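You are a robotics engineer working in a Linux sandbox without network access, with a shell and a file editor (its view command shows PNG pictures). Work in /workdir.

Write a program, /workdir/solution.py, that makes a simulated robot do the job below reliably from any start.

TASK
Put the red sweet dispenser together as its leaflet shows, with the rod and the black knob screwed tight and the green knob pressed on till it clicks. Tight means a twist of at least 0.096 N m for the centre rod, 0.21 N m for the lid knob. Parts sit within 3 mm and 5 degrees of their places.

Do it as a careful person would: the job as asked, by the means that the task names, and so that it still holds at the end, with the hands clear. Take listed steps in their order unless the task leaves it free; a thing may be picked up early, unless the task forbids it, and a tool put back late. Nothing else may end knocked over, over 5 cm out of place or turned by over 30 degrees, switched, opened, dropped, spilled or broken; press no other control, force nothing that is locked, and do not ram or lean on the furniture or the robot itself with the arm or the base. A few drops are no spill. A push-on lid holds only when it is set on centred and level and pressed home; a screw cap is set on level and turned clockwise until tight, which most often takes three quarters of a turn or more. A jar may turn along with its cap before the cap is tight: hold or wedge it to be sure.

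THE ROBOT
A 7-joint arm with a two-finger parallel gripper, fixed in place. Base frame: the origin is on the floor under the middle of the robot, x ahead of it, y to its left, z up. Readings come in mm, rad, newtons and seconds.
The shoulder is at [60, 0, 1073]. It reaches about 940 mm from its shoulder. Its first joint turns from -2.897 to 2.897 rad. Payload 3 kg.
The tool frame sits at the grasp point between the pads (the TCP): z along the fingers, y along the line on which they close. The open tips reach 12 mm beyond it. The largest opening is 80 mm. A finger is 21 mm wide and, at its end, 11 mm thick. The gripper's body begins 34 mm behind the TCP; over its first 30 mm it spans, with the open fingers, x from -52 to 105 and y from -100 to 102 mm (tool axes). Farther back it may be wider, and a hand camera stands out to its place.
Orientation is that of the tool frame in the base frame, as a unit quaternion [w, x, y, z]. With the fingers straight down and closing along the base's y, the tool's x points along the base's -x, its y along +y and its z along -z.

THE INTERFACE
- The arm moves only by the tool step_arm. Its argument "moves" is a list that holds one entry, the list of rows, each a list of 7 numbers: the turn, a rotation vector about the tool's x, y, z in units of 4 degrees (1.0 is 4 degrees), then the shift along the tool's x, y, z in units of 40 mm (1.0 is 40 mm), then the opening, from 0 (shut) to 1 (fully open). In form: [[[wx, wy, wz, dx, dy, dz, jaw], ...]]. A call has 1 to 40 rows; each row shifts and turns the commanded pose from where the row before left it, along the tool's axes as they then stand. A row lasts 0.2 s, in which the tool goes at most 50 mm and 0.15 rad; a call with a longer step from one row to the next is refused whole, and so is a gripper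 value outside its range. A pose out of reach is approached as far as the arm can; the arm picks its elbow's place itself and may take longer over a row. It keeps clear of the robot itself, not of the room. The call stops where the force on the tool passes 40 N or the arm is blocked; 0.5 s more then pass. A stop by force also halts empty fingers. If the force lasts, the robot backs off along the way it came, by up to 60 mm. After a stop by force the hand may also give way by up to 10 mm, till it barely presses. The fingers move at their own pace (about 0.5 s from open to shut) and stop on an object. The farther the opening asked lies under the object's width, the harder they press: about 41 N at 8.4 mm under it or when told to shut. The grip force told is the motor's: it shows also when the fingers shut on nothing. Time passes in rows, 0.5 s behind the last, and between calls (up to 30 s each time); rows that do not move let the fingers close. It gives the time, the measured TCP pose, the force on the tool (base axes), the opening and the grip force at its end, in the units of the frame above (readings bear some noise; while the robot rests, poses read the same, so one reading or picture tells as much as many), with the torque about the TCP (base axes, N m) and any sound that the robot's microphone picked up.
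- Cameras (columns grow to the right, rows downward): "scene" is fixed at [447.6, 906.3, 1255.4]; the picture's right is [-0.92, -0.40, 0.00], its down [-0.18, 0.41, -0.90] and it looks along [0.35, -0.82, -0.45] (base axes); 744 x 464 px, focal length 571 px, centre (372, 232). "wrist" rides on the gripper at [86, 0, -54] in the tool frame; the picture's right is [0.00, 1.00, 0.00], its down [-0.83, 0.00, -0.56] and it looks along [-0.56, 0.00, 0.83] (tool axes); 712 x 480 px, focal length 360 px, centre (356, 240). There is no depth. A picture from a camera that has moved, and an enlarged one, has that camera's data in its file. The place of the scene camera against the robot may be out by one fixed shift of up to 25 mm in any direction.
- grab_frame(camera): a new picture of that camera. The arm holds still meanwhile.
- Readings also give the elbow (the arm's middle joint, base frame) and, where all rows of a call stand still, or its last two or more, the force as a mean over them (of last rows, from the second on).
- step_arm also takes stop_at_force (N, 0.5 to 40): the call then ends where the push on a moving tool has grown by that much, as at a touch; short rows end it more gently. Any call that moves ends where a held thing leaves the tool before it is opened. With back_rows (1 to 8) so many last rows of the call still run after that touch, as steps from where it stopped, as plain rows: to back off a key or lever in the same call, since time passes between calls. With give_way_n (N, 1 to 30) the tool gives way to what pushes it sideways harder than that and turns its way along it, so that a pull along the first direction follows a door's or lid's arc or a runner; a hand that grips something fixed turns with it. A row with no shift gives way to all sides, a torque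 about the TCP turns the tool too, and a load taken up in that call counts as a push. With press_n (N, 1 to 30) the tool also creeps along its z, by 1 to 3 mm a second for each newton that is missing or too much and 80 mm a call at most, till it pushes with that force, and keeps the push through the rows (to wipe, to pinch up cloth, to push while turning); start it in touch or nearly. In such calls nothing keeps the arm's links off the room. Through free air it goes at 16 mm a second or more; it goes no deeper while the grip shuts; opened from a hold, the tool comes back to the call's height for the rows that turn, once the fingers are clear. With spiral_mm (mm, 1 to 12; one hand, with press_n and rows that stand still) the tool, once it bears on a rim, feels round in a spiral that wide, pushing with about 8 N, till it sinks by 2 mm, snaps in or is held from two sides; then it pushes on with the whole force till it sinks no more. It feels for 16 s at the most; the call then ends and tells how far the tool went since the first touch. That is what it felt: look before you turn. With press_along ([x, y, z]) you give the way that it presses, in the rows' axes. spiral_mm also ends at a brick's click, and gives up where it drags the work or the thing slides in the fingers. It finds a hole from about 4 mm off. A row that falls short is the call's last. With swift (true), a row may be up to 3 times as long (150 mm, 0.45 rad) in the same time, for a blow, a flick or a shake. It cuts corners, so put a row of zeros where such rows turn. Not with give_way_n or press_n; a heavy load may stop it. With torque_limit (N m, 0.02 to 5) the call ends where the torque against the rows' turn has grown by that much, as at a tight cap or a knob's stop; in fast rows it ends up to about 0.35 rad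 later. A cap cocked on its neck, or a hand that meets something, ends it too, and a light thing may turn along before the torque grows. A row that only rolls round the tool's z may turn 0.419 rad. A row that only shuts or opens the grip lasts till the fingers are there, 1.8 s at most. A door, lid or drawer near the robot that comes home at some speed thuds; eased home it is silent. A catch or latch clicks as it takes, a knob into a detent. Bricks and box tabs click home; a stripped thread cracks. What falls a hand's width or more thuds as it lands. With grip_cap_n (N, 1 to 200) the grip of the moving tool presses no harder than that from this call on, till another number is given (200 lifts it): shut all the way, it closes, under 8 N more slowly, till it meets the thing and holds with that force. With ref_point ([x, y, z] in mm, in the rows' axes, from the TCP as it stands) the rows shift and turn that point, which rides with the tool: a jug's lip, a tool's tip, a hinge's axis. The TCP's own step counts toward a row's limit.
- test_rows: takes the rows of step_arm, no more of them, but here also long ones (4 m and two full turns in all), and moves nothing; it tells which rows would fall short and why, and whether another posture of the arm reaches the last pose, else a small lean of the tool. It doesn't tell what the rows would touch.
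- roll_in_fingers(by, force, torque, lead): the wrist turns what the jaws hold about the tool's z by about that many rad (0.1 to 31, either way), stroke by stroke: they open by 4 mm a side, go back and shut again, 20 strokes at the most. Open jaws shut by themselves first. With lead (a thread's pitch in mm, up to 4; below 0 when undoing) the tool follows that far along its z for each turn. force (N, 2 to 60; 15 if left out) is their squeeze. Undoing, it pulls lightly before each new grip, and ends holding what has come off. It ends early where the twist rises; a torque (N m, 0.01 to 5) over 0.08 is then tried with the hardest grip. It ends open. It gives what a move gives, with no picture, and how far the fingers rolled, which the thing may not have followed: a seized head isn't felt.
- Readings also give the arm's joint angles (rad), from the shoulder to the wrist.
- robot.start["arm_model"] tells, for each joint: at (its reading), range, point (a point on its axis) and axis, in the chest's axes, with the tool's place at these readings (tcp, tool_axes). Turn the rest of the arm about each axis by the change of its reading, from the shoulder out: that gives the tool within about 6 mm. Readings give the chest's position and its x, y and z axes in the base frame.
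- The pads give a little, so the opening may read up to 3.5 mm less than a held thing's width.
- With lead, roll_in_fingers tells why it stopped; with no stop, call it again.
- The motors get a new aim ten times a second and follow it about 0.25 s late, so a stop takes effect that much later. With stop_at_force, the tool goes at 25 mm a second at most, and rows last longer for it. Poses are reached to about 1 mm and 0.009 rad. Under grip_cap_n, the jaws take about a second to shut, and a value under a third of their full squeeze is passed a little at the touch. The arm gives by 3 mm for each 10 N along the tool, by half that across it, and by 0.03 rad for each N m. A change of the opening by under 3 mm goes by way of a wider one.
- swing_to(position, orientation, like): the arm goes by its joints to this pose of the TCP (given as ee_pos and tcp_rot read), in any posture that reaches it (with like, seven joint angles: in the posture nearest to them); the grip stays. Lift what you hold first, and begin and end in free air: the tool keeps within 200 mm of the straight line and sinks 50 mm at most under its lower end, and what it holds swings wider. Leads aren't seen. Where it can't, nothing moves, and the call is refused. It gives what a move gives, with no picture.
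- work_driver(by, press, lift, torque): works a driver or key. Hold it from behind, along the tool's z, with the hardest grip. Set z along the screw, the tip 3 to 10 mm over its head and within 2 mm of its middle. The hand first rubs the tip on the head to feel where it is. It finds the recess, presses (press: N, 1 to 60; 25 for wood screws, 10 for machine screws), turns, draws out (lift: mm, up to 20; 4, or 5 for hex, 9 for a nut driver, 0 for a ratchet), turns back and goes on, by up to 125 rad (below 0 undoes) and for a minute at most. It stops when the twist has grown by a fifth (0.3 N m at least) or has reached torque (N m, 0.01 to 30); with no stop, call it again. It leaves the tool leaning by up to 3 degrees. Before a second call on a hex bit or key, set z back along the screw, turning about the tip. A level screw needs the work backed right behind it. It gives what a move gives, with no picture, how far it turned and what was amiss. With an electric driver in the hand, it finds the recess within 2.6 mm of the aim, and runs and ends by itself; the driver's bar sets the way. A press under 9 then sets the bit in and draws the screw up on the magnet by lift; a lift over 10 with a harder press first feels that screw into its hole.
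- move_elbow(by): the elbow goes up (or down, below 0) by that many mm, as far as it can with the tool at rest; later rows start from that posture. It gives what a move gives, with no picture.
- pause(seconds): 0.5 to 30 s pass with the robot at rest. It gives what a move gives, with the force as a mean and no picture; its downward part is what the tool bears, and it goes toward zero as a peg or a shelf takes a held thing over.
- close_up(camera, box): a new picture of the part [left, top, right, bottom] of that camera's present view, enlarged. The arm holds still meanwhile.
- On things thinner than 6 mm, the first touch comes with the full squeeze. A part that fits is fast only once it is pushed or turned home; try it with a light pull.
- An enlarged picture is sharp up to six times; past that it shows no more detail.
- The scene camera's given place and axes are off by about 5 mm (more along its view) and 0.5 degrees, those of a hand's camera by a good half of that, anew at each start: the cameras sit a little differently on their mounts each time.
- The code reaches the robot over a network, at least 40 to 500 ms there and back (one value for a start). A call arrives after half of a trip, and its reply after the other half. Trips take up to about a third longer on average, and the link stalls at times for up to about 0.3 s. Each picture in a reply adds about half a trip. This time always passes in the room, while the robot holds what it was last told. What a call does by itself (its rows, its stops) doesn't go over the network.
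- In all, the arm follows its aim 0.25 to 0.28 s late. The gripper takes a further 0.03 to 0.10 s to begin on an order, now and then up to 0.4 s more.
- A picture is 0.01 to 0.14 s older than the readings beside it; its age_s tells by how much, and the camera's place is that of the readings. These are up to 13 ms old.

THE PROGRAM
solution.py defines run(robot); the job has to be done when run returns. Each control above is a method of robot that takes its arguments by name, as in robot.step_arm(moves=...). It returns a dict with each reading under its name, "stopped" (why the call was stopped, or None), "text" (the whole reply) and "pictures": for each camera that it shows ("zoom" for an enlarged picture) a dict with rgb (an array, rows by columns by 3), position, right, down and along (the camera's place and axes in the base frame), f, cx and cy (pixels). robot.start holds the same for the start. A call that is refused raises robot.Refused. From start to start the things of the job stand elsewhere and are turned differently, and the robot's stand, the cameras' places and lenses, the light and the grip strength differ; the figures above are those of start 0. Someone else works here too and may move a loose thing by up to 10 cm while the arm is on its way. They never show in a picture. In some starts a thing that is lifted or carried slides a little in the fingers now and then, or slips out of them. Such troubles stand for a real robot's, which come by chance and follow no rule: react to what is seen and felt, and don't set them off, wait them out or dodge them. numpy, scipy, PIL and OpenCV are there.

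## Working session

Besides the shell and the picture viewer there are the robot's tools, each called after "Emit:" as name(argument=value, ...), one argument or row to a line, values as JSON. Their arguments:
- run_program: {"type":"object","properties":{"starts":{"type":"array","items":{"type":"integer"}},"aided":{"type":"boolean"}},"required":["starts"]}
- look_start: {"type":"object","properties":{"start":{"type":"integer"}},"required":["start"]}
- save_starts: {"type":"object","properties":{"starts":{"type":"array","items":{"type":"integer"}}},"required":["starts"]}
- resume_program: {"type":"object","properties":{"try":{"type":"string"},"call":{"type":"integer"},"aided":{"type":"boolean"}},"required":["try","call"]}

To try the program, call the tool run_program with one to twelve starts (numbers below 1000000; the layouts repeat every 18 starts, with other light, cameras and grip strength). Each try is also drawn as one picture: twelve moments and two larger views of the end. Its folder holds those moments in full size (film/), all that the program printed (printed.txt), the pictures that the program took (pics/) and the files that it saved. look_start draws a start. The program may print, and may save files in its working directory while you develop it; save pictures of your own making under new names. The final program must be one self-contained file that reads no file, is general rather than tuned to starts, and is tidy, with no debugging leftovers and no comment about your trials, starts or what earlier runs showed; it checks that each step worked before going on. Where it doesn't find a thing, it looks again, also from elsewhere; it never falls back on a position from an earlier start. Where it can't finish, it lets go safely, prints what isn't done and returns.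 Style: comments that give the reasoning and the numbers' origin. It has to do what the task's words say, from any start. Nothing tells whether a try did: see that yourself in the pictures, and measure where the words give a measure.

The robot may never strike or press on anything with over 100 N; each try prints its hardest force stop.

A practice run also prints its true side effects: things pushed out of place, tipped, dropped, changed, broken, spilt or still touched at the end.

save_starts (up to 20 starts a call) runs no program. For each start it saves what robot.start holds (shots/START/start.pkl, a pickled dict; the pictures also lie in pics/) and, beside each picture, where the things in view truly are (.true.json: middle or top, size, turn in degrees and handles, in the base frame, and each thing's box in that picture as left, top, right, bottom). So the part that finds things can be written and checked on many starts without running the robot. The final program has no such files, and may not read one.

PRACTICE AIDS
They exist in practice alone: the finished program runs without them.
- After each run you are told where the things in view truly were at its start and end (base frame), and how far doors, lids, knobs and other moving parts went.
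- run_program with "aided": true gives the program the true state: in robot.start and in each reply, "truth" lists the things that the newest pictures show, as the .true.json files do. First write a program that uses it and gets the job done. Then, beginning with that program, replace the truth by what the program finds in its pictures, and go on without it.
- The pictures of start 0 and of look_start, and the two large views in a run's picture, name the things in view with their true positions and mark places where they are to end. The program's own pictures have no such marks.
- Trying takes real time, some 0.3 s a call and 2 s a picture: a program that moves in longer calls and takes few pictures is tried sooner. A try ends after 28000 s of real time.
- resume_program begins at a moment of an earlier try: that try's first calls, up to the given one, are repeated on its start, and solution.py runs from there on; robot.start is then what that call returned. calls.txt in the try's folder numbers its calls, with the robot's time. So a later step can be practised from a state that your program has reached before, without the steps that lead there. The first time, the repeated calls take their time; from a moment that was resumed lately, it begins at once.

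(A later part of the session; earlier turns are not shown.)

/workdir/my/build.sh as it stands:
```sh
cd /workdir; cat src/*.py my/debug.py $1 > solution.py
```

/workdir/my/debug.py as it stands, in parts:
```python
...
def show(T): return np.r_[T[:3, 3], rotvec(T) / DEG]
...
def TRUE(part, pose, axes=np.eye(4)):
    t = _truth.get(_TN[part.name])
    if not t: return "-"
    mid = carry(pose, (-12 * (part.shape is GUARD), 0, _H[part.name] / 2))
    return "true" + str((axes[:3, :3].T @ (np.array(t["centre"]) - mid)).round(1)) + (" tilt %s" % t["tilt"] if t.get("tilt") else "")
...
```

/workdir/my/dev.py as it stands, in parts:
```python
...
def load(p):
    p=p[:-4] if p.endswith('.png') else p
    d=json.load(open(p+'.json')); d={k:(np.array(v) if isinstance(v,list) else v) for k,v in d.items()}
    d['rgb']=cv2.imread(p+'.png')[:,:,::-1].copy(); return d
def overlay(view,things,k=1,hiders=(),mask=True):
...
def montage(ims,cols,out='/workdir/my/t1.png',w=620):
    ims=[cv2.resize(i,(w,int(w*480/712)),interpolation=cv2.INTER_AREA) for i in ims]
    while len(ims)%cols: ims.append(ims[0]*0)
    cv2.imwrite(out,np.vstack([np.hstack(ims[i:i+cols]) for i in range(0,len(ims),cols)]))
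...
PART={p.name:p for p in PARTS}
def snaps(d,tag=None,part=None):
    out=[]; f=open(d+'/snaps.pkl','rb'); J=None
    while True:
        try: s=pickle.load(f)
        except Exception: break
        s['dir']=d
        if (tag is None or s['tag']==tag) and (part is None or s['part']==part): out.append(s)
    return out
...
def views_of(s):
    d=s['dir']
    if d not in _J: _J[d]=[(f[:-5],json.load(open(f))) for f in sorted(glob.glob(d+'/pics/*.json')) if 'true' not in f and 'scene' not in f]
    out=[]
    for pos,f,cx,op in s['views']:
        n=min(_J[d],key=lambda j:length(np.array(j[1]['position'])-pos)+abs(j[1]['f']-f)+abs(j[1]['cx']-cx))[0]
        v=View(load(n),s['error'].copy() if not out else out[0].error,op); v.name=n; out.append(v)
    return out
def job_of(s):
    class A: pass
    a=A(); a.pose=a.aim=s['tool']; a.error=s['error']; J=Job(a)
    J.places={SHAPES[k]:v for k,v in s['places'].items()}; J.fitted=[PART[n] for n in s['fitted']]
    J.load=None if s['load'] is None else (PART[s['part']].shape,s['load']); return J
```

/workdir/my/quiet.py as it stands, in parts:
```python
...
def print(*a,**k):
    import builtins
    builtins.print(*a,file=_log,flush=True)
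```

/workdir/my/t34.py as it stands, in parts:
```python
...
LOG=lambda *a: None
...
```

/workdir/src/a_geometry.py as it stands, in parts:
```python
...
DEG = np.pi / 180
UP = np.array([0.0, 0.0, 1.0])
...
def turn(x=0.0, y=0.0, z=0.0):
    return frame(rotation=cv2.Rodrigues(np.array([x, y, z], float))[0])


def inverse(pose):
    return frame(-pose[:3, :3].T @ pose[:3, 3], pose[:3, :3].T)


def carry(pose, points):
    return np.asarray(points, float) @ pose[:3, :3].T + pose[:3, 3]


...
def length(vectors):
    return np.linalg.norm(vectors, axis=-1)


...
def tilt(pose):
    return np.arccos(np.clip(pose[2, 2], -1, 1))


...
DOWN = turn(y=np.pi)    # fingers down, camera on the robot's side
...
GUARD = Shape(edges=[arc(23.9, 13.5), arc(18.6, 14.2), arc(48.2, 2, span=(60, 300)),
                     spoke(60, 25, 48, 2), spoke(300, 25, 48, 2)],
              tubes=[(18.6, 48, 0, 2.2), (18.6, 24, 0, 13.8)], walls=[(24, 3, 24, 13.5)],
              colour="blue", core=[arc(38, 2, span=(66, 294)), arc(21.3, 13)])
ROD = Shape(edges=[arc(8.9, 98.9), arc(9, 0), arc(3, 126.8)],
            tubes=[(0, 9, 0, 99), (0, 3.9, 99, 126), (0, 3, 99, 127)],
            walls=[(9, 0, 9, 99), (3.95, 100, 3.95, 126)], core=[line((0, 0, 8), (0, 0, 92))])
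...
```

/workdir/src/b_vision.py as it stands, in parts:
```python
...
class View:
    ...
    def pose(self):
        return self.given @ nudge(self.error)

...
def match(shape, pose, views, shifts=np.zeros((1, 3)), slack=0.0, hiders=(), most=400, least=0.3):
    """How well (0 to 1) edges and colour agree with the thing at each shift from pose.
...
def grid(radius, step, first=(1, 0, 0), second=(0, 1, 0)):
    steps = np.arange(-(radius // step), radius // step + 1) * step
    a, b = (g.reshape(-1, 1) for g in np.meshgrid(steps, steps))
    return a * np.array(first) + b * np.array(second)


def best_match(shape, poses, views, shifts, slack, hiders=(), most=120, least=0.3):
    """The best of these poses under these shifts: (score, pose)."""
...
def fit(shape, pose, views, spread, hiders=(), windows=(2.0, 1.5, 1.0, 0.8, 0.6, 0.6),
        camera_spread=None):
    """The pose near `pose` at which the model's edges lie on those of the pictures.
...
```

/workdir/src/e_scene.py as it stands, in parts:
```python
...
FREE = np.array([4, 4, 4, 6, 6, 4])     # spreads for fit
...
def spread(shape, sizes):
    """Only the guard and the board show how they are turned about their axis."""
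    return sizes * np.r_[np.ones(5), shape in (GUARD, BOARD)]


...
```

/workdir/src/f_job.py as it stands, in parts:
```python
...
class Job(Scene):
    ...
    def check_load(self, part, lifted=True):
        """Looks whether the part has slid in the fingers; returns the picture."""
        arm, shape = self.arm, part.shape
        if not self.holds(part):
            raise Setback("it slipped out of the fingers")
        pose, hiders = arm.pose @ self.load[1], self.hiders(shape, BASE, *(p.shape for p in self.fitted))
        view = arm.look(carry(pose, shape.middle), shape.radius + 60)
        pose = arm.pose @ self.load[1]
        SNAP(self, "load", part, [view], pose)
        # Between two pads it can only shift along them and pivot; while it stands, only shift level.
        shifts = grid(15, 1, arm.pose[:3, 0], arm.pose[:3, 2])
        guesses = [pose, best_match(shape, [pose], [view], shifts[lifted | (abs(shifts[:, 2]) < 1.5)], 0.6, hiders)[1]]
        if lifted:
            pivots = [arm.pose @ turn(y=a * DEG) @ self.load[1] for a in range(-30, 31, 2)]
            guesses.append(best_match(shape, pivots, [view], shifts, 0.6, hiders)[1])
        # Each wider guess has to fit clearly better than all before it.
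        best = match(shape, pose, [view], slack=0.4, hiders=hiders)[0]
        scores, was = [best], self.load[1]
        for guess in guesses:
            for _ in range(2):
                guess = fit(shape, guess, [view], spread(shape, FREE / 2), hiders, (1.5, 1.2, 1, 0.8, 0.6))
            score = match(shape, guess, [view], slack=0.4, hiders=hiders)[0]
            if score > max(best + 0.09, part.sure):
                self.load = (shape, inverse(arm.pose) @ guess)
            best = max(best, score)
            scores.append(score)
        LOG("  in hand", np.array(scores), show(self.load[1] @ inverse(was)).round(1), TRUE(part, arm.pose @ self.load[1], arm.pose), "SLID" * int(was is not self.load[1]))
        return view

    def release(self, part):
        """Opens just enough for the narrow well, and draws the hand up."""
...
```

```bash
cd /workdir && export OMP_NUM_THREADS=1 OPENBLAS_NUM_THREADS=1 && cat > my/t47.py <<'EOF'
exec(open('my/t34.py').read().split("if __name__")[0])
_TN = {'gear': 'drive gear', 'wheel': 'portion wheel', 'guard': 'guard plate', 'drum': 'dispenser drum', 'lid': 'dispenser lid', 'cup': 'catch cup', 'rod': 'centre rod', 'black knob': 'lid knob', 'green knob': 'turning knob'}
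_H = {'gear': 20, 'wheel': 26, 'guard': 15, 'drum': 110, 'lid': 24, 'cup': 34, 'rod': 127.5, 'black knob': 20, 'green knob': 24}
def tr(s,part,pose,axes):
    t=s['truth'].get(_TN[part.name])
    if not t: return None,None
    mid=carry(pose,(-12*(part.shape is GUARD),0,_H[part.name]/2))
    return (axes[:3,:3].T@(np.array(t['centre'])-mid)).round(1), t.get('tilt',0)
if __name__=='__main__':
  for d in sys.argv[2:]:
    for name in sys.argv[1].split(','):
      part=PART[name]; prev=None
      for k,s in enumerate(snaps(d,'load',name)):
        J=job_of(s); V=views_of(s); J.holds=lambda p:True; J.arm.look=lambda *a:V[0]
        was=J.load[1]; lifted=s['pose'][2,3]>760 and not (name=='rod' and s['pose'][2,3]<756)
        out=[]; LOG=lambda *a: out.append(a[1])
        J.check_load(part,lifted)
        e0,t0=tr(s,part,s['pose'],s['tool']); e1,_=tr(s,part,s['tool']@J.load[1],s['tool'])
        if e0 is not None and (length(e0)>2.5 or J.load[1] is not was): print(d[5:],name,k,int(lifted),out[0],'err before',e0,'after',e1 if J.load[1] is not was else '-','tilt true',t0,'est',round(tilt(s['tool']@J.load[1])/DEG))
EOF
timeout 570 python3 -u my/t47.py rod,drum,cup runs/019_start{6,0,1,2,4,8} > my/o1.txt 2>&1 &
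cd /workdir; export OMP_NUM_THREADS=1 OPENBLAS_NUM_THREADS=1; timeout 570 python3 -u my/t47.py rod,drum,cup runs/019_start{9,11,12,14,15,16} > my/o2.txt 2>&1; wait; cat my/o1.txt my/o2.txt
```

```text
019_start6 rod 1 1 [0.35 0.32 0.7  0.77] err before [-7.  -0.5 15.8] after [ 3.6 -0.4 11.3] tilt true 12 est 2
019_start6 rod 2 1 [0.43 0.39 0.61 0.7 ] err before [ 0.5 -0.1 13.1] after [ 6.9 -0.1 10. ] tilt true 12 est 0
019_start6 rod 3 1 [0.46 0.51 0.57 0.57] err before [-0.3  0.5 21. ] after - tilt true 15 est 0
019_start6 rod 4 1 [0.36 0.45 0.59 0.64] err before [ 2.9  1.4 17.9] after [16.1  2.1  4.2] tilt true 17 est 1
019_start6 rod 5 1 [0.51 0.51 0.69 0.71] err before [11.9  2.2  5.8] after [11.2  2.6 10.1] tilt true 17 est 0
019_start6 rod 6 1 [0.65 0.66 0.67 0.75] err before [17.2  1.7  3.6] after - tilt true 17 est 0
019_start6 rod 7 1 [0.47 0.47 0.67 0.72] err before [17.2  2.3  3. ] after [14.3  2.3 15.3] tilt true 18 est 0
019_start6 rod 8 1 [0.54 0.51 0.6  0.7 ] err before [16.2  1.6  3.6] after [9.3 1.8 6. ] tilt true 18 est 12
019_start6 rod 9 1 [0.64 0.63 0.63 0.69] err before [28.1  1.6 -2.2] after - tilt true 21 est 0
019_start0 drum 0 0 [0.6  0.57 0.7 ] err before [-2.8 -0.9  0.9] after [-0.3 -0.8 -0.6] tilt true 1 est 0
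019_start0 drum 8 1 [0.47 0.56 0.53 0.64] err before [ 2.7  0.5 -5.3] after [ 2.4  1.5 -5.2] tilt true 7 est 0
019_start0 drum 9 0 [0.59 0.68 0.78] err before [-2.2 -0.7  1.3] after [-0.8 -1.1  1.2] tilt true 0 est 0
019_start1 cup 0 0 [0.69 0.79 0.78] err before [1.1 0.4 0.1] after [1.8 0.3 0.2] tilt true 0 est 1
019_start2 drum 1 1 [0.58 0.6  0.71 0.74] err before [-3.2 -0.3  5.8] after [-9.7 -0.6  4.6] tilt true 3 est 0
019_start2 drum 2 1 [0.6  0.6  0.66 0.76] err before [-9.3 -1.   3.7] after [-2.3 -1.5 -0.1] tilt true 3 est 6
019_start2 drum 3 1 [0.75 0.76 0.76 0.79] err before [-2.8 -0.9  0. ] after - tilt true 3 est 0
019_start2 drum 4 1 [0.74 0.75 0.75 0.81] err before [-2.4 -0.7 -0.3] after - tilt true 3 est 0
019_start2 drum 7 1 [0.58 0.58 0.68 0.81] err before [-3.8  0.4  5.9] after [-1.7  0.8  0.2] tilt true 2 est 2
019_start2 drum 11 0 [0.68 0.78 0.78] err before [-0.3 -0.2  0.3] after [ 0.4 -0.9  0.4] tilt true 0 est 0
019_start2 drum 12 1 [0.77 0.86 0.87 0.87] err before [-1.  -0.3  0.2] after [-0.3 -1.1  0.2] tilt true 0 est 0
019_start8 cup 0 0 [0.65 0.77 0.76] err before [ 0.8 -0.9 -0.2] after [ 1.3 -0.8 -0. ] tilt true 0 est 1
019_start14 drum 0 0 [0.69 0.72 0.84] err before [ 0.5 -1.2 -0.2] after [-0.2 -1.6 -0.5] tilt true 0 est 0
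019_start14 drum 1 1 [0.58 0.63 0.85 0.85] err before [-0.4 -0.6  1.9] after [-0.5 -1.  -1.8] tilt true 1 est 0
019_start15 rod 1 1 [0.67 0.78 0.84 0.77] err before [ 1.6 -0.   1.4] after [ 1.2 -0.2  0.6] tilt true 0 est 0
019_start15 drum 1 1 [0.67 0.78 0.87 0.87] err before [-0.8  1.6  0.9] after [-0.9  0.6  0.7] tilt true 0 est 0
019_start16 drum 0 0 [0.5  0.73 0.75] err before [-1.3 -0.1  0.1] after [ 0.1 -0.1 -0.2] tilt true 0 est 0
```

```bash
cd /workdir && export OMP_NUM_THREADS=1 OPENBLAS_NUM_THREADS=1 && cat > my/t48.py <<'EOF'
exec(open('my/t47.py').read().split("if __name__=='__main__':\n  for d")[0])
d='runs/019_start6'; part=PART['rod']; S=snaps(d,'load','rod'); ims=[]
for k,s in enumerate(S):
    J=job_of(s); V=views_of(s); J.holds=lambda p:True; J.arm.look=lambda *a:V[0]
    J.load=(ROD,S[0]['load']); was=J.load[1]
    out=[]; LOG=lambda *a: out.append(a[1])
    J.check_load(part,k>0)
    e0,t0=tr(s,part,s['tool']@was,s['tool']); e1,_=tr(s,part,s['tool']@J.load[1],s['tool'])
    print(k,out[0],'err before',e0,'after',e1,'tilt true',t0,'est',round(tilt(s['tool']@J.load[1])/DEG),'tool tilt',round(tilt(s['tool']@DOWN)/DEG), show(J.load[1]@inverse(was)).round(1))
    if k in (0,1,2,3,5,9): ims.append(overlay(V[0],[(ROD,s['tool']@J.load[1])],1))
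montage(ims,3)
EOF
timeout 570 python3 -u my/t48.py
```

```text
0 [0.75 0.81 0.81] err before [ 1.1  0.7 -0.3] after [ 1.1  0.7 -0.3] tilt true 1 est 0 tool tilt 0 [-0.  0. -0.  0.  0.  0.]
1 [0.36 0.34 0.78 0.82] err before [-6.7 -0.5 -0.5] after [ 4.7 -0.4 11.4] tilt true 12 est 1 tool tilt 2 [-10.2   0.  -12.    0.2  -2.   -0. ]
2 [0.45 0.45 0.6  0.76] err before [-8.2 -0.7 -0.5] after [ 6.5 -0.5 -4.1] tilt true 12 est 9 tool tilt 3 [ -7.9  -0.3   4.3  -0.2 -12.1  -0. ]
3 [0.48 0.5  0.62 0.79] err before [-10.9  -0.4  -2.1] after [ 0.6 -0.3 -1.1] tilt true 15 est 15 tool tilt 6 [  0.   -0.2   1.   -0.  -20.6  -0. ]
4 [0.47 0.45 0.62 0.8 ] err before [-12.3   0.2  -2.8] after [ 4.7  0.  -3. ] tilt true 17 est 15 tool tilt 7 [ -4.8   0.2   2.4  -0.1 -22.1  -0. ]
5 [0.37 0.36 0.7  0.81] err before [-14.2   0.3  -3.2] after [-0.7  0.4 -0. ] tilt true 17 est 17 tool tilt 10 [  1.1  -0.2   0.2  -0.2 -26.6  -0.1]
6 [0.39 0.36 0.48 0.78] err before [-14.   -0.6  -3.4] after [ 0.7 -0.5 -1.4] tilt true 17 est 17 tool tilt 10 [ -0.2  -0.2   1.2  -0.2 -26.3  -0. ]
7 [0.34 0.4  0.66 0.76] err before [-14.   0.  -4.] after [ 5.  -0.1 -3.5] tilt true 18 est 16 tool tilt 11 [ -4.8   0.2   2.6   0.2 -25.8   0.1]
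8 [0.37 0.39 0.5  0.79] err before [-15.   -0.7  -3.4] after [ 3.9 -0.7 -2.7] tilt true 18 est 16 tool tilt 10 [ -4.8   0.2   2.4   0.2 -25.7   0. ]
9 [0.43 0.45 0.54 0.75] err before [-14.4  -0.7  -3.4] after [ 3.6 -0.7 -1.9] tilt true 21 est 19 tool tilt 7 [ -3.7   0.1   1.7   0.2 -25.9   0. ]
```

View /workdir/my/t1.png

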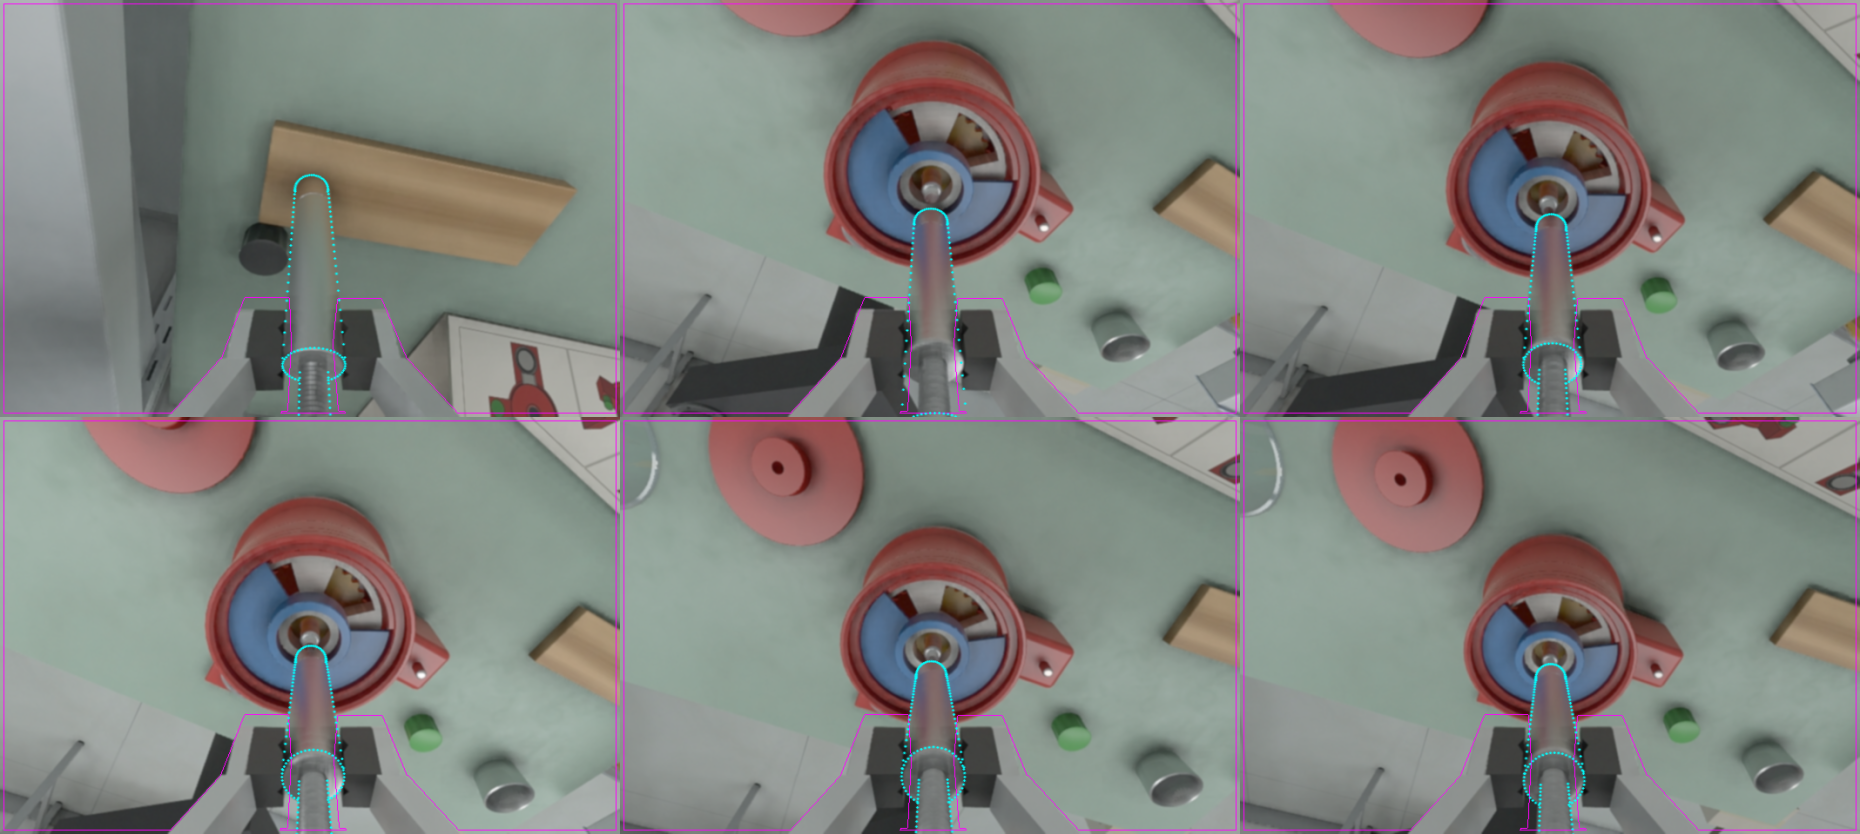

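```bash
cd /workdir && for d in runs/017_* runs/019_*; do awk -v d=$d '/^inspect/{p=$2} /SLID/{print d, p, $0}' $d/log.txt; done | grep -v "019_start6 rod" | cut -c6-170
```

```text
017_start1 drum   in hand 0.66 0.80 0.74 [ 0.3  0.9 -0.2 -0.1 -0.2  0. ] true[0.2 0.6 0.4] SLID
017_start1 lid   in hand 0.84 0.96 0.96 [ 0.8  0.   0.1  0.  -0.3  0. ] true[ 0.5  0.9 -0.1] SLID
017_start1 black   in hand 0.08 0.08 0.28 [-2.1  1.  -6.8  1.4 31.4 -0.3] true[-1.  -0.4  7.6] SLID
017_start1 black   in hand 0.30 0.30 0.71 [-7.4 -0.1  0.9  0.9 -1.4 -0.4] true[ 5.6 -1.1  7. ] tilt 32 SLID
017_start1 black   in hand 0.25 0.31 0.70 [-9.8 -0.3  3.3 -0.7 26.6  0.6] true[15.4 -1.4  0.1] tilt 30 SLID
017_start1 black   in hand 0.28 0.28 0.50 [ 7.9 -0.2 -3.7 -0.7 28.8  1.7] true[ 3.4 -0.2 -3.5] tilt 57 SLID
017_start14 drum   in hand 0.67 0.70 0.83 [ 0.4  0.4  1.2 -0.  -0.2 -0. ] true[-0.3 -1.  -0.4] SLID
017_start15 drum   in hand 0.72 0.77 0.85 [-1.1 -0.5  1.1  0.1 -0.3  0. ] true[ 0.2  0.2 -0.7] tilt 1 SLID
017_start15 drum   in hand 0.57 0.56 0.81 [ 0.   0.6  6.7 -0.5 -0.1  0. ] true[-0.5  0.8 -0.2] SLID
017_start15 lid   in hand 0.29 0.42 0.92 [-1.1 -0.1  6.3  0.   0.2 -0. ] true[ 0.4  1.1 -0.2] SLID
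017_start15 black   in hand 0.44 0.44 0.91 [  5.4  -0.3   2.8  -0.1 -20.1  -0.1] true[-4.1 -0.3  3.7] tilt 2 SLID
017_start16 black   in hand 0.39 0.50 0.79 [  1.8   0.   -0.8   5.  -16.5   0.7] true[-0.7 -0.5 -0.4] tilt 27 SLID
017_start17 drum   in hand 0.51 0.57 0.78 [ 1.  -0.5  3.3  0.1  0.1 -0. ] true[-0.5 -0.3  0.4] SLID
017_start17 drum   in hand 0.58 0.61 0.79 [ 0.2 -0.5  2.6  0.2 -0.  -0. ] true[-0.8 -0.6  0.2] SLID
017_start17 drum   in hand 0.51 0.51 0.80 [ 0.4 -0.6  2.4  0.5  0.2 -0. ] true[-1.  -0.2  0.9] tilt 1 SLID
017_start3 gear   in hand 0.57 0.70 0.71 [ 0.6 -0.   0.1 -0.1  0.  -0. ] true[-0.9 -0.8 -0.6] SLID
017_start3 drum   in hand 0.60 0.67 0.77 [ 1.2  0.5  0.3 -0.  -0.  -0. ] true[-0.1 -0.7 -0.6] SLID
017_start3 black   in hand 0.74 0.88 0.88 [ 0.4  0.  -0.9  0.3 -0.  -0. ] true[-0.3  0.4 -0. ] SLID
017_start4 guard   in hand 0.61 0.73 0.93 [ 0.9 -0.   0.3 -0.  -2.1 -0.3] true[ 0.7  1.4 -0.2] tilt 2 SLID
017_start5 drum   in hand 0.57 0.59 0.72 [ 0.9 -0.5  0.  -0.1  0.   0. ] true[ 0.6  0.2 -0.2] SLID
017_start5 drum   in hand 0.52 0.50 0.78 [ 0.3 -0.1  6.7  0.6 -0.2 -0. ] true[ 0.1 -0.4 -0.3] tilt 1 SLID
017_start5 black   in hand 0.15 0.20 0.77 [-0.4  0.   4.2 -1.8 -0.6 -0. ] true[-0.4  0.  -0.8] SLID
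017_start8 black   in hand 0.14 0.22 0.80 [ 0.3 -0.2  3.3 -1.   0.2 -0. ] true[-0.4  0.2 -0.3] tilt 1 SLID
017_start8 black   in hand 0.29 0.78 0.78 [ 0.9 -0.2  0.6  0.3 -0.1  0. ] true[-1.6  0.7  0.4] SLID
017_start8 black   in hand 0.19 0.19 0.77 [-0.7 -0.   4.5  0.   0.5  0. ] true[-0.6  0.6  0.1] SLID
017_start8 black   in hand 0.19 0.22 0.83 [-0.3 -0.2  4.2 -0.8  1.3  0. ] true[-0.3  0.4 -0.4] SLID
017_start8 black   in hand 0.24 0.24 0.75 [-0.3  0.1  3.1  0.4  0.2  0. ] true[-0.1  0.5  0.1] tilt 1 SLID
017_start9 gear   in hand 0.23 0.22 0.72 [ 1.2 -0.2 12.9 -0.1 -0.1 -0. ] true[-0.2  0.7 -0.3] SLID
017_start9 drum   in hand 0.55 0.55 0.79 [ 0.9  0.5  5.4 -0.5 -0.  -0. ] true[ 0.2  1.  -0.6] tilt 1 SLID
017_start9 black   in hand 0.63 0.84 0.86 [ 0.8 -0.2  0.2  0.1  0.3  0. ] true[-0.   0.7 -0.4] SLID
017_start9 black   in hand 0.15 0.44 0.84 [ 0.1  0.   2.2  0.9  0.5 -0. ] true[-1.  -0.3 -0.1] SLID
017_start9 black   in hand 0.14 0.15 0.84 [-0.2  0.1  4.3  0.1 -0.2 -0. ] true[ 0.3 -0.6 -0.1] tilt 1 SLID
017_start9 black   in hand 0.10 0.11 0.82 [ 0.6 -0.3  4.5  0.1  0.  -0. ] true[-0.2 -0.9 -0.4] SLID
019_start0 drum   in hand 0.60 0.71 [-4.7 -0.2  0.8  0.1  1.5 -0. ] true[ 0.7 -0.6  1. ] tilt 1 SLID
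019_start0 drum   in hand 0.59 0.72 [ 0.1  0.2  0.8 -0.1  0.1  0.1] true[1.2 0.2 0.8] tilt 1 SLID
019_start0 drum   in hand 0.61 0.71 [-6.4 -2.   8.1 -0.6  5.4  0.4] true[ 2.4  0.5 -5.7] tilt 2 SLID
019_start0 drum   in hand 0.47 0.64 [ 8.  -0.2 -8.6  0.  -5.9 -0. ] true[0.5 0.7 1.1] tilt 7 SLID
019_start0 drum   in hand 0.59 0.78 [-1.2  1.   0.5  0.5 -0.  -0.3] true[-0.8 -1.1  1.2] SLID
019_start0 lid   in hand 0.78 0.96 [-0.4  0.   1.7 -0.   0.3 -0. ] true[ 0.7 -0.6  0.2] SLID
019_start1 gear   in hand 0.67 0.77 [ 1.5  0.2 -0.4 -0.6  0.3 -0. ] true[-0.5  0.1  1.7] SLID
019_start1 cup   in hand 0.69 0.79 [-0.6  0.3 -0.1  0.9 -0.6 -0.3] true[1.8 0.3 0.2] SLID
019_start11 black   in hand 0.77 0.91 [ 0.   0.1  0.8 -0.1  0.3 -0. ] true[ 1.9 -0.1 -0.2] SLID
019_start14 wheel   in hand 0.53 0.90 [ 1.   0.2  0.1  1.6 -7.6  0.1] true[-1.9 -1.   0.1] tilt 7 SLID
019_start14 drum   in hand 0.69 0.84 [ 0.9  0.5  0.3  0.1 -0.2 -0. ] true[-0.2 -1.6 -0.5] SLID
019_start14 drum   in hand 0.58 0.85 [ 0.3 -0.2  3.1 -0.7 -0.2 -0. ] true[-0.5 -1.  -1.8] tilt 1 SLID
019_start14 lid   in hand 0.70 0.93 [-0.2 -0.   1.7  0.  -0.3  0. ] true[-1.2 -0.5 -0.5] SLID
019_start15 wheel   in hand 0.58 0.95 [ 2.7  0.1 -1.9  0.3  1.8 -0. ] true[-1.2  0.7 -0.1] tilt 2 SLID
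019_start15 wheel   in hand 0.54 0.93 [ 1.2  0.  -0.  -0.1  1.3  0. ] true[-0.7  1.3  0. ] tilt 2 SLID
019_start15 rod   in hand 0.71 0.82 [-0.7  0.2  0.2  0.8  0.1 -0. ] true[ 1.5  0.4 -0.7] tilt 1 SLID
019_start15 drum   in hand 0.67 0.78 [-0.3  0.9  0.1 -0.1  0.3  0. ] true[-0.9  0.6  0.7] SLID
019_start16 drum   in hand 0.50 0.73 [-1.1 -0.   0.2 -0.1 -0.2  0. ] true[ 0.1 -0.1 -0.2] SLID
019_start2 gear   in hand 0.48 0.75 [ 0.2 -0.   1.   0.1 -0.3  0. ] true[-0.3 -1.   0.7] SLID
019_start2 drum   in hand 0.58 0.71 [ 6.4  0.3  1.2 -0.  -0.   0. ] true[-9.7 -0.6  4.6] tilt 3 SLID
019_start2 drum   in hand 0.60 0.76 [-1.3  0.5  2.5  0.  -5.9 -0. ] true[-2.3 -1.5 -0.1] tilt 3 SLID
019_start2 drum   in hand 0.58 0.81 [-4.5 -0.7  5.7 -0.3  2.4  0. ] true[-1.7  0.8  0.2] tilt 2 SLID
019_start2 drum   in hand 0.52 0.62 [-1.4 -0.6  0.7 -0.3 -1.8  0. ] true[ 2.1  1.4 -0.8] tilt 2 SLID
019_start2 drum   in hand 0.77 0.87 [-1.   0.6  0.4 -0.1  0.2  0. ] true[-0.1 -1.  -0.3] SLID
019_start2 lid   in hand 0.75 0.92 [ 0.8 -0.   0.7  0.2 -0.1  0. ] true[ 1.1 -0.6  0.8] SLID
019_start6 green   in hand 0.48 0.94 [-0.3 -1.1 -0.9 -5.6  0.1 -1. ] true[ 0.9 -0.3 -0.8] tilt 1 SLID
019_start8 cup   in hand 0.65 0.77 [-0.4  0.2 -0.2  1.2 -0.5 -0.4] true[ 1.3 -0.8 -0. ] SLID
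019_start9 wheel   in hand 0.29 0.93 [ 0.3 -0.1  5.3 -0.1 -0.1 -0. ] true[-0.2  0.4 -0.5] SLID
019_start9 lid   in hand 0.81 0.95 [-0.2 -0.2  1.1 -0.1 -0.3 -0. ] true[ 0.1  1.2 -0.5] SLID
```

```bash
cd /workdir && export OMP_NUM_THREADS=1 OPENBLAS_NUM_THREADS=1 && python3 - <<'EOF'
s=open('src/f_job.py').read()
a=s.index("        # Between two pads it can only shift along them and pivot;")
b=s.index("        return view\n\n    def release")
s=s[:a]+'''        # Between two pads it can only shift along them and pivot; while it stands, only shift level.
        # One picture shows depth poorly, so the wider a guess is, the better it has to fit.
        shifts = grid(15, 1, arm.pose[:3, 0], arm.pose[:3, 2])
        pivots = [arm.pose @ turn(y=a * DEG) @ self.load[1] for a in range(-30, 31, 2)]
        guesses = [(0.07, [pose], 0 * shifts[:1]), (0.12, [pose], shifts[lifted | (abs(shifts[:, 2]) < 1.5)])]
        if lifted:
            sunk = shifts[(length(shifts[:, :2]) < 1) & (shifts[:, 2] < 0)]
            guesses += [(0.08, [pose], sunk), (0.15, pivots, sunk), (0.18, pivots, shifts)][2 * (not len(sunk)):]
        best = max(match(shape, pose, [view], slack=0.4, hiders=hiders)[0], part.sure - 0.1)
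        scores, was = [best], self.load[1]
        for handicap, poses, tried in guesses:
            guess = best_match(shape, poses, [view], tried, 0.6, hiders)[1]
            for _ in range(2):
                guess = fit(shape, guess, [view], spread(shape, FREE / 2), hiders, (1.5, 1.2, 1, 0.8, 0.6))
            score = match(shape, guess, [view], slack=0.4, hiders=hiders)[0]
            if score - handicap > best:
                best, slid = score - handicap, inverse(arm.pose) @ guess
            scores.append(score)
        LOG("  in hand", np.array(scores), show(self.load[1] @ inverse(was)).round(1), TRUE(part, arm.pose @ self.load[1], arm.pose), "SLID" * int(was is not self.load[1]))
'''+s[b:]
open('/tmp/f_try.py','w').write(s)
EOF
echo
```

```text
(no output)
```

```bash
cd /workdir && export OMP_NUM_THREADS=1 OPENBLAS_NUM_THREADS=1 && python3 - <<'EOF'
s=open('src/f_job.py').read()
a=s.index("        # Between two pads it can only shift along them and pivot;")
b=s.index("        return view\n\n    def release")
s=s[:a]+'''        # Between two pads it can only shift along them and pivot, and mostly it just sinks.
        # One picture shows depth poorly, so the wider a guess is, the better it has to fit.
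        shifts = grid(15, 1, arm.pose[:3, 0], arm.pose[:3, 2])
        sunk = -np.arange(16)[:, None] * UP
        pivots = [arm.pose @ turn(y=a * DEG) @ self.load[1] for a in range(-30, 31, 2)]
        guesses = [(0.07, [pose], sunk[:1]), (0.13, [pose], shifts[lifted | (abs(shifts[:, 2]) < 1.5)])]
        if lifted:
            guesses += [(0.08, [pose], sunk), (0.13, pivots, sunk), (0.18, pivots, shifts)]
        best = max(match(shape, pose, [view], slack=0.4, hiders=hiders)[0], part.sure - 0.1)
        scores, was = [best], self.load[1]
        for handicap, poses, tried in guesses:
            guess = best_match(shape, poses, [view], tried, 0.6, hiders)[1]
            for _ in range(2):
                guess = fit(shape, guess, [view], spread(shape, FREE / 2), hiders, (1.5, 1.2, 1, 0.8, 0.6))
            score = match(shape, guess, [view], slack=0.4, hiders=hiders)[0]
            if score - handicap > best:
                best, self.load = score - handicap, (shape, inverse(arm.pose) @ guess)
            scores.append(score)
        LOG("  in hand", np.array(scores), show(self.load[1] @ inverse(was)).round(1), TRUE(part, arm.pose @ self.load[1], arm.pose), "SLID" * int(was is not self.load[1]))
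'''+s[b:]
open('src/f_job.py','w').write(s)
EOF
timeout 100 python3 -u my/t48.py;
timeout 470 python3 -u my/t47.py rod,drum,cup,"black knob","green knob",wheel runs/019_start{0,1,2,4,8} > my/o1.txt 2>&1 &
cd /workdir; export OMP_NUM_THREADS=1 OPENBLAS_NUM_THREADS=1; timeout 470 python3 -u my/t47.py rod,drum,cup,"black knob","green knob",wheel runs/019_start{9,11,12,14,15,16} runs/017_start{15,9,5} > my/o2.txt 2>&1; wait; cat my/o1.txt my/o2.txt
```

```text
0 [0.75 0.81 0.81] err before [ 1.1  0.7 -0.3] after [ 1.1  0.7 -0.3] tilt true 1 est 0 tool tilt 0 [-0.  0. -0.  0.  0.  0.]
1 [0.36 0.34 0.78 0.45 0.8  0.82] err before [-6.7 -0.5 -0.5] after [ 0.  -0.2 -0.2] tilt true 12 est 12 tool tilt 2 [  0.6  -0.3   0.4   0.1 -13.    0. ]
2 [0.45 0.45 0.6  0.48 0.77 0.76] err before [-8.2 -0.7 -0.5] after [ 0.1 -0.4 -0.2] tilt true 12 est 12 tool tilt 3 [  0.2  -0.2   0.7   0.1 -15.2   0. ]
3 [0.48 0.5  0.62 0.5  0.79 0.79] err before [-10.9  -0.4  -2.1] after [ 0.3 -0.2 -0.9] tilt true 15 est 15 tool tilt 6 [  0.3  -0.2   0.7  -0.  -20.7  -0. ]
4 [0.47 0.45 0.62 0.45 0.8  0.8 ] err before [-12.3   0.2  -2.8] after [ 0.6  0.3 -0.8] tilt true 17 est 17 tool tilt 7 [  0.4  -0.2   0.7  -0.3 -24.   -0.1]
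5 [0.37 0.36 0.7  0.38 0.75 0.81] err before [-14.2   0.3  -3.2] after [-0.7  0.4 -0. ] tilt true 17 est 17 tool tilt 10 [  1.1  -0.2   0.2  -0.2 -26.6  -0.1]
6 [0.39 0.36 0.48 0.42 0.75 0.78] err before [-14.   -0.6  -3.4] after [ 2.1 -0.2 -0.1] tilt true 17 est 20 tool tilt 10 [ -0.1  -0.3   0.7   0.2 -29.3   0. ]
7 [0.35 0.4  0.66 0.43 0.81 0.76] err before [-14.   0.  -4.] after [ 0.5  0.3 -0.9] tilt true 18 est 18 tool tilt 11 [  0.6  -0.2   0.5   0.  -27.6   0. ]
8 [0.37 0.39 0.5  0.4  0.81 0.79] err before [-15.   -0.7  -3.4] after [ 0.3 -0.5 -1. ] tilt true 18 est 17 tool tilt 10 [ -0.3  -0.2   1.2   0.  -27.4   0. ]
9 [0.43 0.45 0.54 0.49 0.77 0.75] err before [-14.4  -0.7  -3.4] after [-0.1 -0.5 -0. ] tilt true 21 est 21 tool tilt 7 [  0.9  -0.2   0.2   0.  -27.7   0. ]
019_start0 rod 0 0 [0.74 0.81 0.83] err before [-0.6 -0.8 -0. ] after [ 1.1 -0.4 -1.8] tilt true 0 est 2
019_start0 drum 0 0 [0.6  0.57 0.7 ] err before [-2.8 -0.9  0.9] after - tilt true 1 est 0
019_start0 drum 5 1 [0.59 0.66 0.72 0.68 0.57 0.63] err before [1.4 0.5 1.6] after [0.8 0.  0.7] tilt true 1 est 0
019_start0 drum 8 1 [0.47 0.56 0.53 0.56 0.56 0.64] err before [ 2.7  0.5 -5.3] after [ 2.4  1.5 -5.2] tilt true 7 est 0
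019_start0 drum 9 0 [0.59 0.68 0.78] err before [-2.2 -0.7  1.3] after [-0.8 -1.1  1.2] tilt true 0 est 0
019_start1 cup 0 0 [0.69 0.79 0.78] err before [1.1 0.4 0.1] after [1.8 0.3 0.2] tilt true 0 est 1
019_start1 wheel 0 0 [0.82 0.9  0.9 ] err before [0.6 0.6 0.5] after [-0.1  0.5  0.7] tilt true 0 est 0
019_start1 wheel 1 1 [0.84 0.92 0.92 0.92 0.92 0.92] err before [1.4 0.4 0.7] after [0.4 0.3 1. ] tilt true 0 est 0
019_start2 drum 1 1 [0.58 0.6  0.71 0.69 0.74 0.74] err before [-3.2 -0.3  5.8] after [-4.3 -0.3 -0.1] tilt true 3 est 0
019_start2 drum 2 1 [0.6  0.6  0.66 0.6  0.61 0.76] err before [-9.3 -1.   3.7] after - tilt true 3 est 0
019_start2 drum 3 1 [0.75 0.76 0.76 0.73 0.73 0.79] err before [-2.8 -0.9  0. ] after - tilt true 3 est 0
019_start2 drum 4 1 [0.74 0.75 0.75 0.75 0.75 0.81] err before [-2.4 -0.7 -0.3] after - tilt true 3 est 0
019_start2 drum 7 1 [0.58 0.58 0.68 0.69 0.69 0.81] err before [-3.8  0.4  5.9] after [-1.7  0.8  0.2] tilt true 2 est 2
019_start2 drum 11 0 [0.68 0.78 0.78] err before [-0.3 -0.2  0.3] after [ 0.4 -0.9  0.4] tilt true 0 est 0
019_start2 drum 12 1 [0.77 0.86 0.87 0.86 0.86 0.87] err before [-1.  -0.3  0.2] after [-0.3 -1.1  0.2] tilt true 0 est 0
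019_start2 black knob 1 1 [0.76 0.83 0.83 0.83 0.83 0.83] err before [-0.2  0.2 -0.1] after [-0.3  0.2  0.4] tilt true 0 est 0
019_start8 cup 0 0 [0.65 0.77 0.76] err before [ 0.8 -0.9 -0.2] after [ 1.3 -0.8 -0. ] tilt true 0 est 1
019_start9 wheel 1 1 [0.5  0.29 0.93 0.93 0.93 0.93] err before [0.2 0.3 4.8] after [-0.1  0.4 -0.5] tilt true 0 est 0
019_start11 black knob 0 0 [0.77 0.91 0.91] err before [1.9 0.  0.6] after [ 1.9 -0.1 -0.2] tilt true 0 est 0
019_start14 drum 0 0 [0.69 0.72 0.84] err before [ 0.5 -1.2 -0.2] after [-0.2 -1.6 -0.5] tilt true 0 est 0
019_start14 drum 1 1 [0.58 0.63 0.85 0.85 0.85 0.85] err before [-0.4 -0.6  1.9] after [-0.5 -1.  -1.8] tilt true 1 est 0
019_start14 wheel 2 1 [0.53 0.67 0.74 0.74 0.91 0.9 ] err before [-2.6 -1.2 -0. ] after [-1.9 -1.   0.1] tilt true 7 est 7
019_start15 rod 1 1 [0.67 0.78 0.84 0.76 0.77 0.77] err before [ 1.6 -0.   1.4] after [ 1.2 -0.2  0.6] tilt true 0 est 0
019_start15 drum 1 1 [0.67 0.78 0.87 0.86 0.86 0.87] err before [-0.8  1.6  0.9] after [-1.   0.8 -0. ] tilt true 0 est 0
019_start15 drum 2 1 [0.78 0.81 0.86 0.9  0.9  0.86] err before [-0.3 -0.1  0.6] after [-0.2  0.2 -0.6] tilt true 0 est 0
019_start15 wheel 1 0 [0.58 0.95 0.95] err before [ 1.9  0.7 -2. ] after [-1.2  0.7 -0.1] tilt true 2 est 2
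019_start15 wheel 2 1 [0.54 0.93 0.93 0.93 0.93 0.93] err before [ 0.9  1.3 -0.1] after [-0.7  1.3  0. ] tilt true 2 est 1
019_start16 rod 1 1 [0.67 0.74 0.67 0.74 0.67 0.78] err before [ 0.8  0.7 -0.8] after [ 0.8  0.7 -0.5] tilt true 1 est 0
019_start16 drum 0 0 [0.5  0.73 0.75] err before [-1.3 -0.1  0.1] after [ 0.1 -0.1 -0.2] tilt true 0 est 0
017_start15 rod 1 1 [0.67 0.77 0.78 0.77 0.67 0.71] err before [ 0.5 -0.5 -0. ] after [ 1.5 -0.1 -0.5] tilt true 0 est 0
017_start15 drum 1 1 [0.8  0.88 0.86 0.88 0.88 0.86] err before [-1.   0.3  0.4] after [-0.7  1.4  0.7] tilt true 0 est 0
017_start15 drum 2 1 [0.72 0.81 0.85 0.81 0.81 0.85] err before [-1.2 -0.4  0.5] after [-1.2  0.6  0.8] tilt true 1 est 0
017_start15 drum 9 1 [0.57 0.56 0.81 0.81 0.81 0.81] err before [-0.6  1.8  6.9] after [-0.5  0.8 -0.2] tilt true 0 est 0
017_start15 black knob 1 1 [0.44 0.43 0.96 0.96 0.96 0.91] err before [-0.9 -0.6  4.2] after [ 0.9 -0.5  0.1] tilt true 2 est 2
017_start15 black knob 2 1 [0.91 0.89 0.89 0.89 0.91 0.91] err before [-4.5 -0.4  3.3] after - tilt true 22 est 0
017_start15 black knob 3 1 [0.84 0.85 0.86 0.84 0.87 0.9 ] err before [-4.6  1.3  4. ] after - tilt true 22 est 0
017_start15 black knob 4 1 [0.91 0.92 0.92 0.93 0.9  0.92] err before [-4.8 -0.1  3.4] after - tilt true 22 est 0
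017_start15 black knob 5 1 [0.8  0.83 0.86 0.86 0.91 0.91] err before [-4.5  1.6  3.2] after - tilt true 22 est 0
017_start15 black knob 6 1 [0.88 0.9  0.9  0.9  0.91 0.91] err before [-4.8 -0.7  2.9] after - tilt true 22 est 0
017_start15 black knob 7 1 [0.79 0.86 0.84 0.84 0.86 0.89] err before [-4.8  1.4  3.7] after [-4.2  1.4  3.7] tilt true 23 est 0
017_start15 black knob 8 1 [0.79 0.86 0.85 0.85 0.85 0.9 ] err before [-4.6  1.5  3.7] after [-4.1  1.5  3.7] tilt true 23 est 0
017_start15 black knob 9 1 [0.78 0.87 0.85 0.85 0.85 0.89] err before [-4.7  1.4  3.7] after [-4.1  1.4  3.6] tilt true 23 est 0
017_start15 black knob 10 1 [0.79 0.86 0.85 0.85 0.85 0.9 ] err before [-4.7  1.5  3.7] after [-4.1  1.5  3.7] tilt true 23 est 0
017_start9 drum 1 1 [0.55 0.54 0.79 0.81 0.81 0.79] err before [1.1 2.  5.2] after [ 0.4  1.1 -1.2] tilt true 1 est 0
017_start9 black knob 17 0 [0.69 0.95 0.95] err before [ 0.8  0.4 -0.2] after [-0.1  0.7 -0.4] tilt true 0 est 0
017_start9 black knob 18 1 [0.4  0.48 0.83 0.83 0.83 0.83] err before [-0.9 -0.3  2. ] after [-1.1 -0.3 -0.1] tilt true 0 est 0
017_start9 black knob 23 1 [0.4  0.16 0.84 0.84 0.84 0.84] err before [ 0.1 -0.4  4.1] after [ 0.3 -0.6 -0.1] tilt true 1 est 0
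017_start9 black knob 30 1 [0.4  0.12 0.82 0.82 0.82 0.82] err before [ 0.4 -1.1  4.1] after [-0.2 -0.9 -0.4] tilt true 0 est 0
017_start5 drum 0 0 [0.57 0.59 0.72] err before [ 1.4 -0.2 -0.2] after [ 0.5  0.3 -0.1] tilt true 0 est 0
017_start5 drum 1 1 [0.52 0.5  0.78 0.78 0.78 0.78] err before [ 0.2 -1.   6.9] after [ 0.1 -0.4 -0.3] tilt true 1 est 0
017_start5 black knob 10 1 [0.65 0.77 0.77 0.77 0.75 0.77] err before [-0.8  0.5 -0.5] after [-1.1  0.3  0.4] tilt true 0 est 0
017_start5 black knob 11 1 [0.8  0.88 0.88 0.88 0.88 0.88] err before [-0.5 -0.7 -0.7] after [-0.4 -0.9 -0.2] tilt true 0 est 0
017_start5 black knob 12 1 [0.4  0.21 0.77 0.77 0.79 0.77] err before [-0.9  0.2  3.4] after [-1.5  0.1  0.3] tilt true 0 est 0
```

```bash
cd /workdir && sh my/build.sh && python3 -c "import solution" && rm -f log.txt snaps.pkl; rm -rf my/src_024; cp -r src my/src_024
```

```text
(no output)
```

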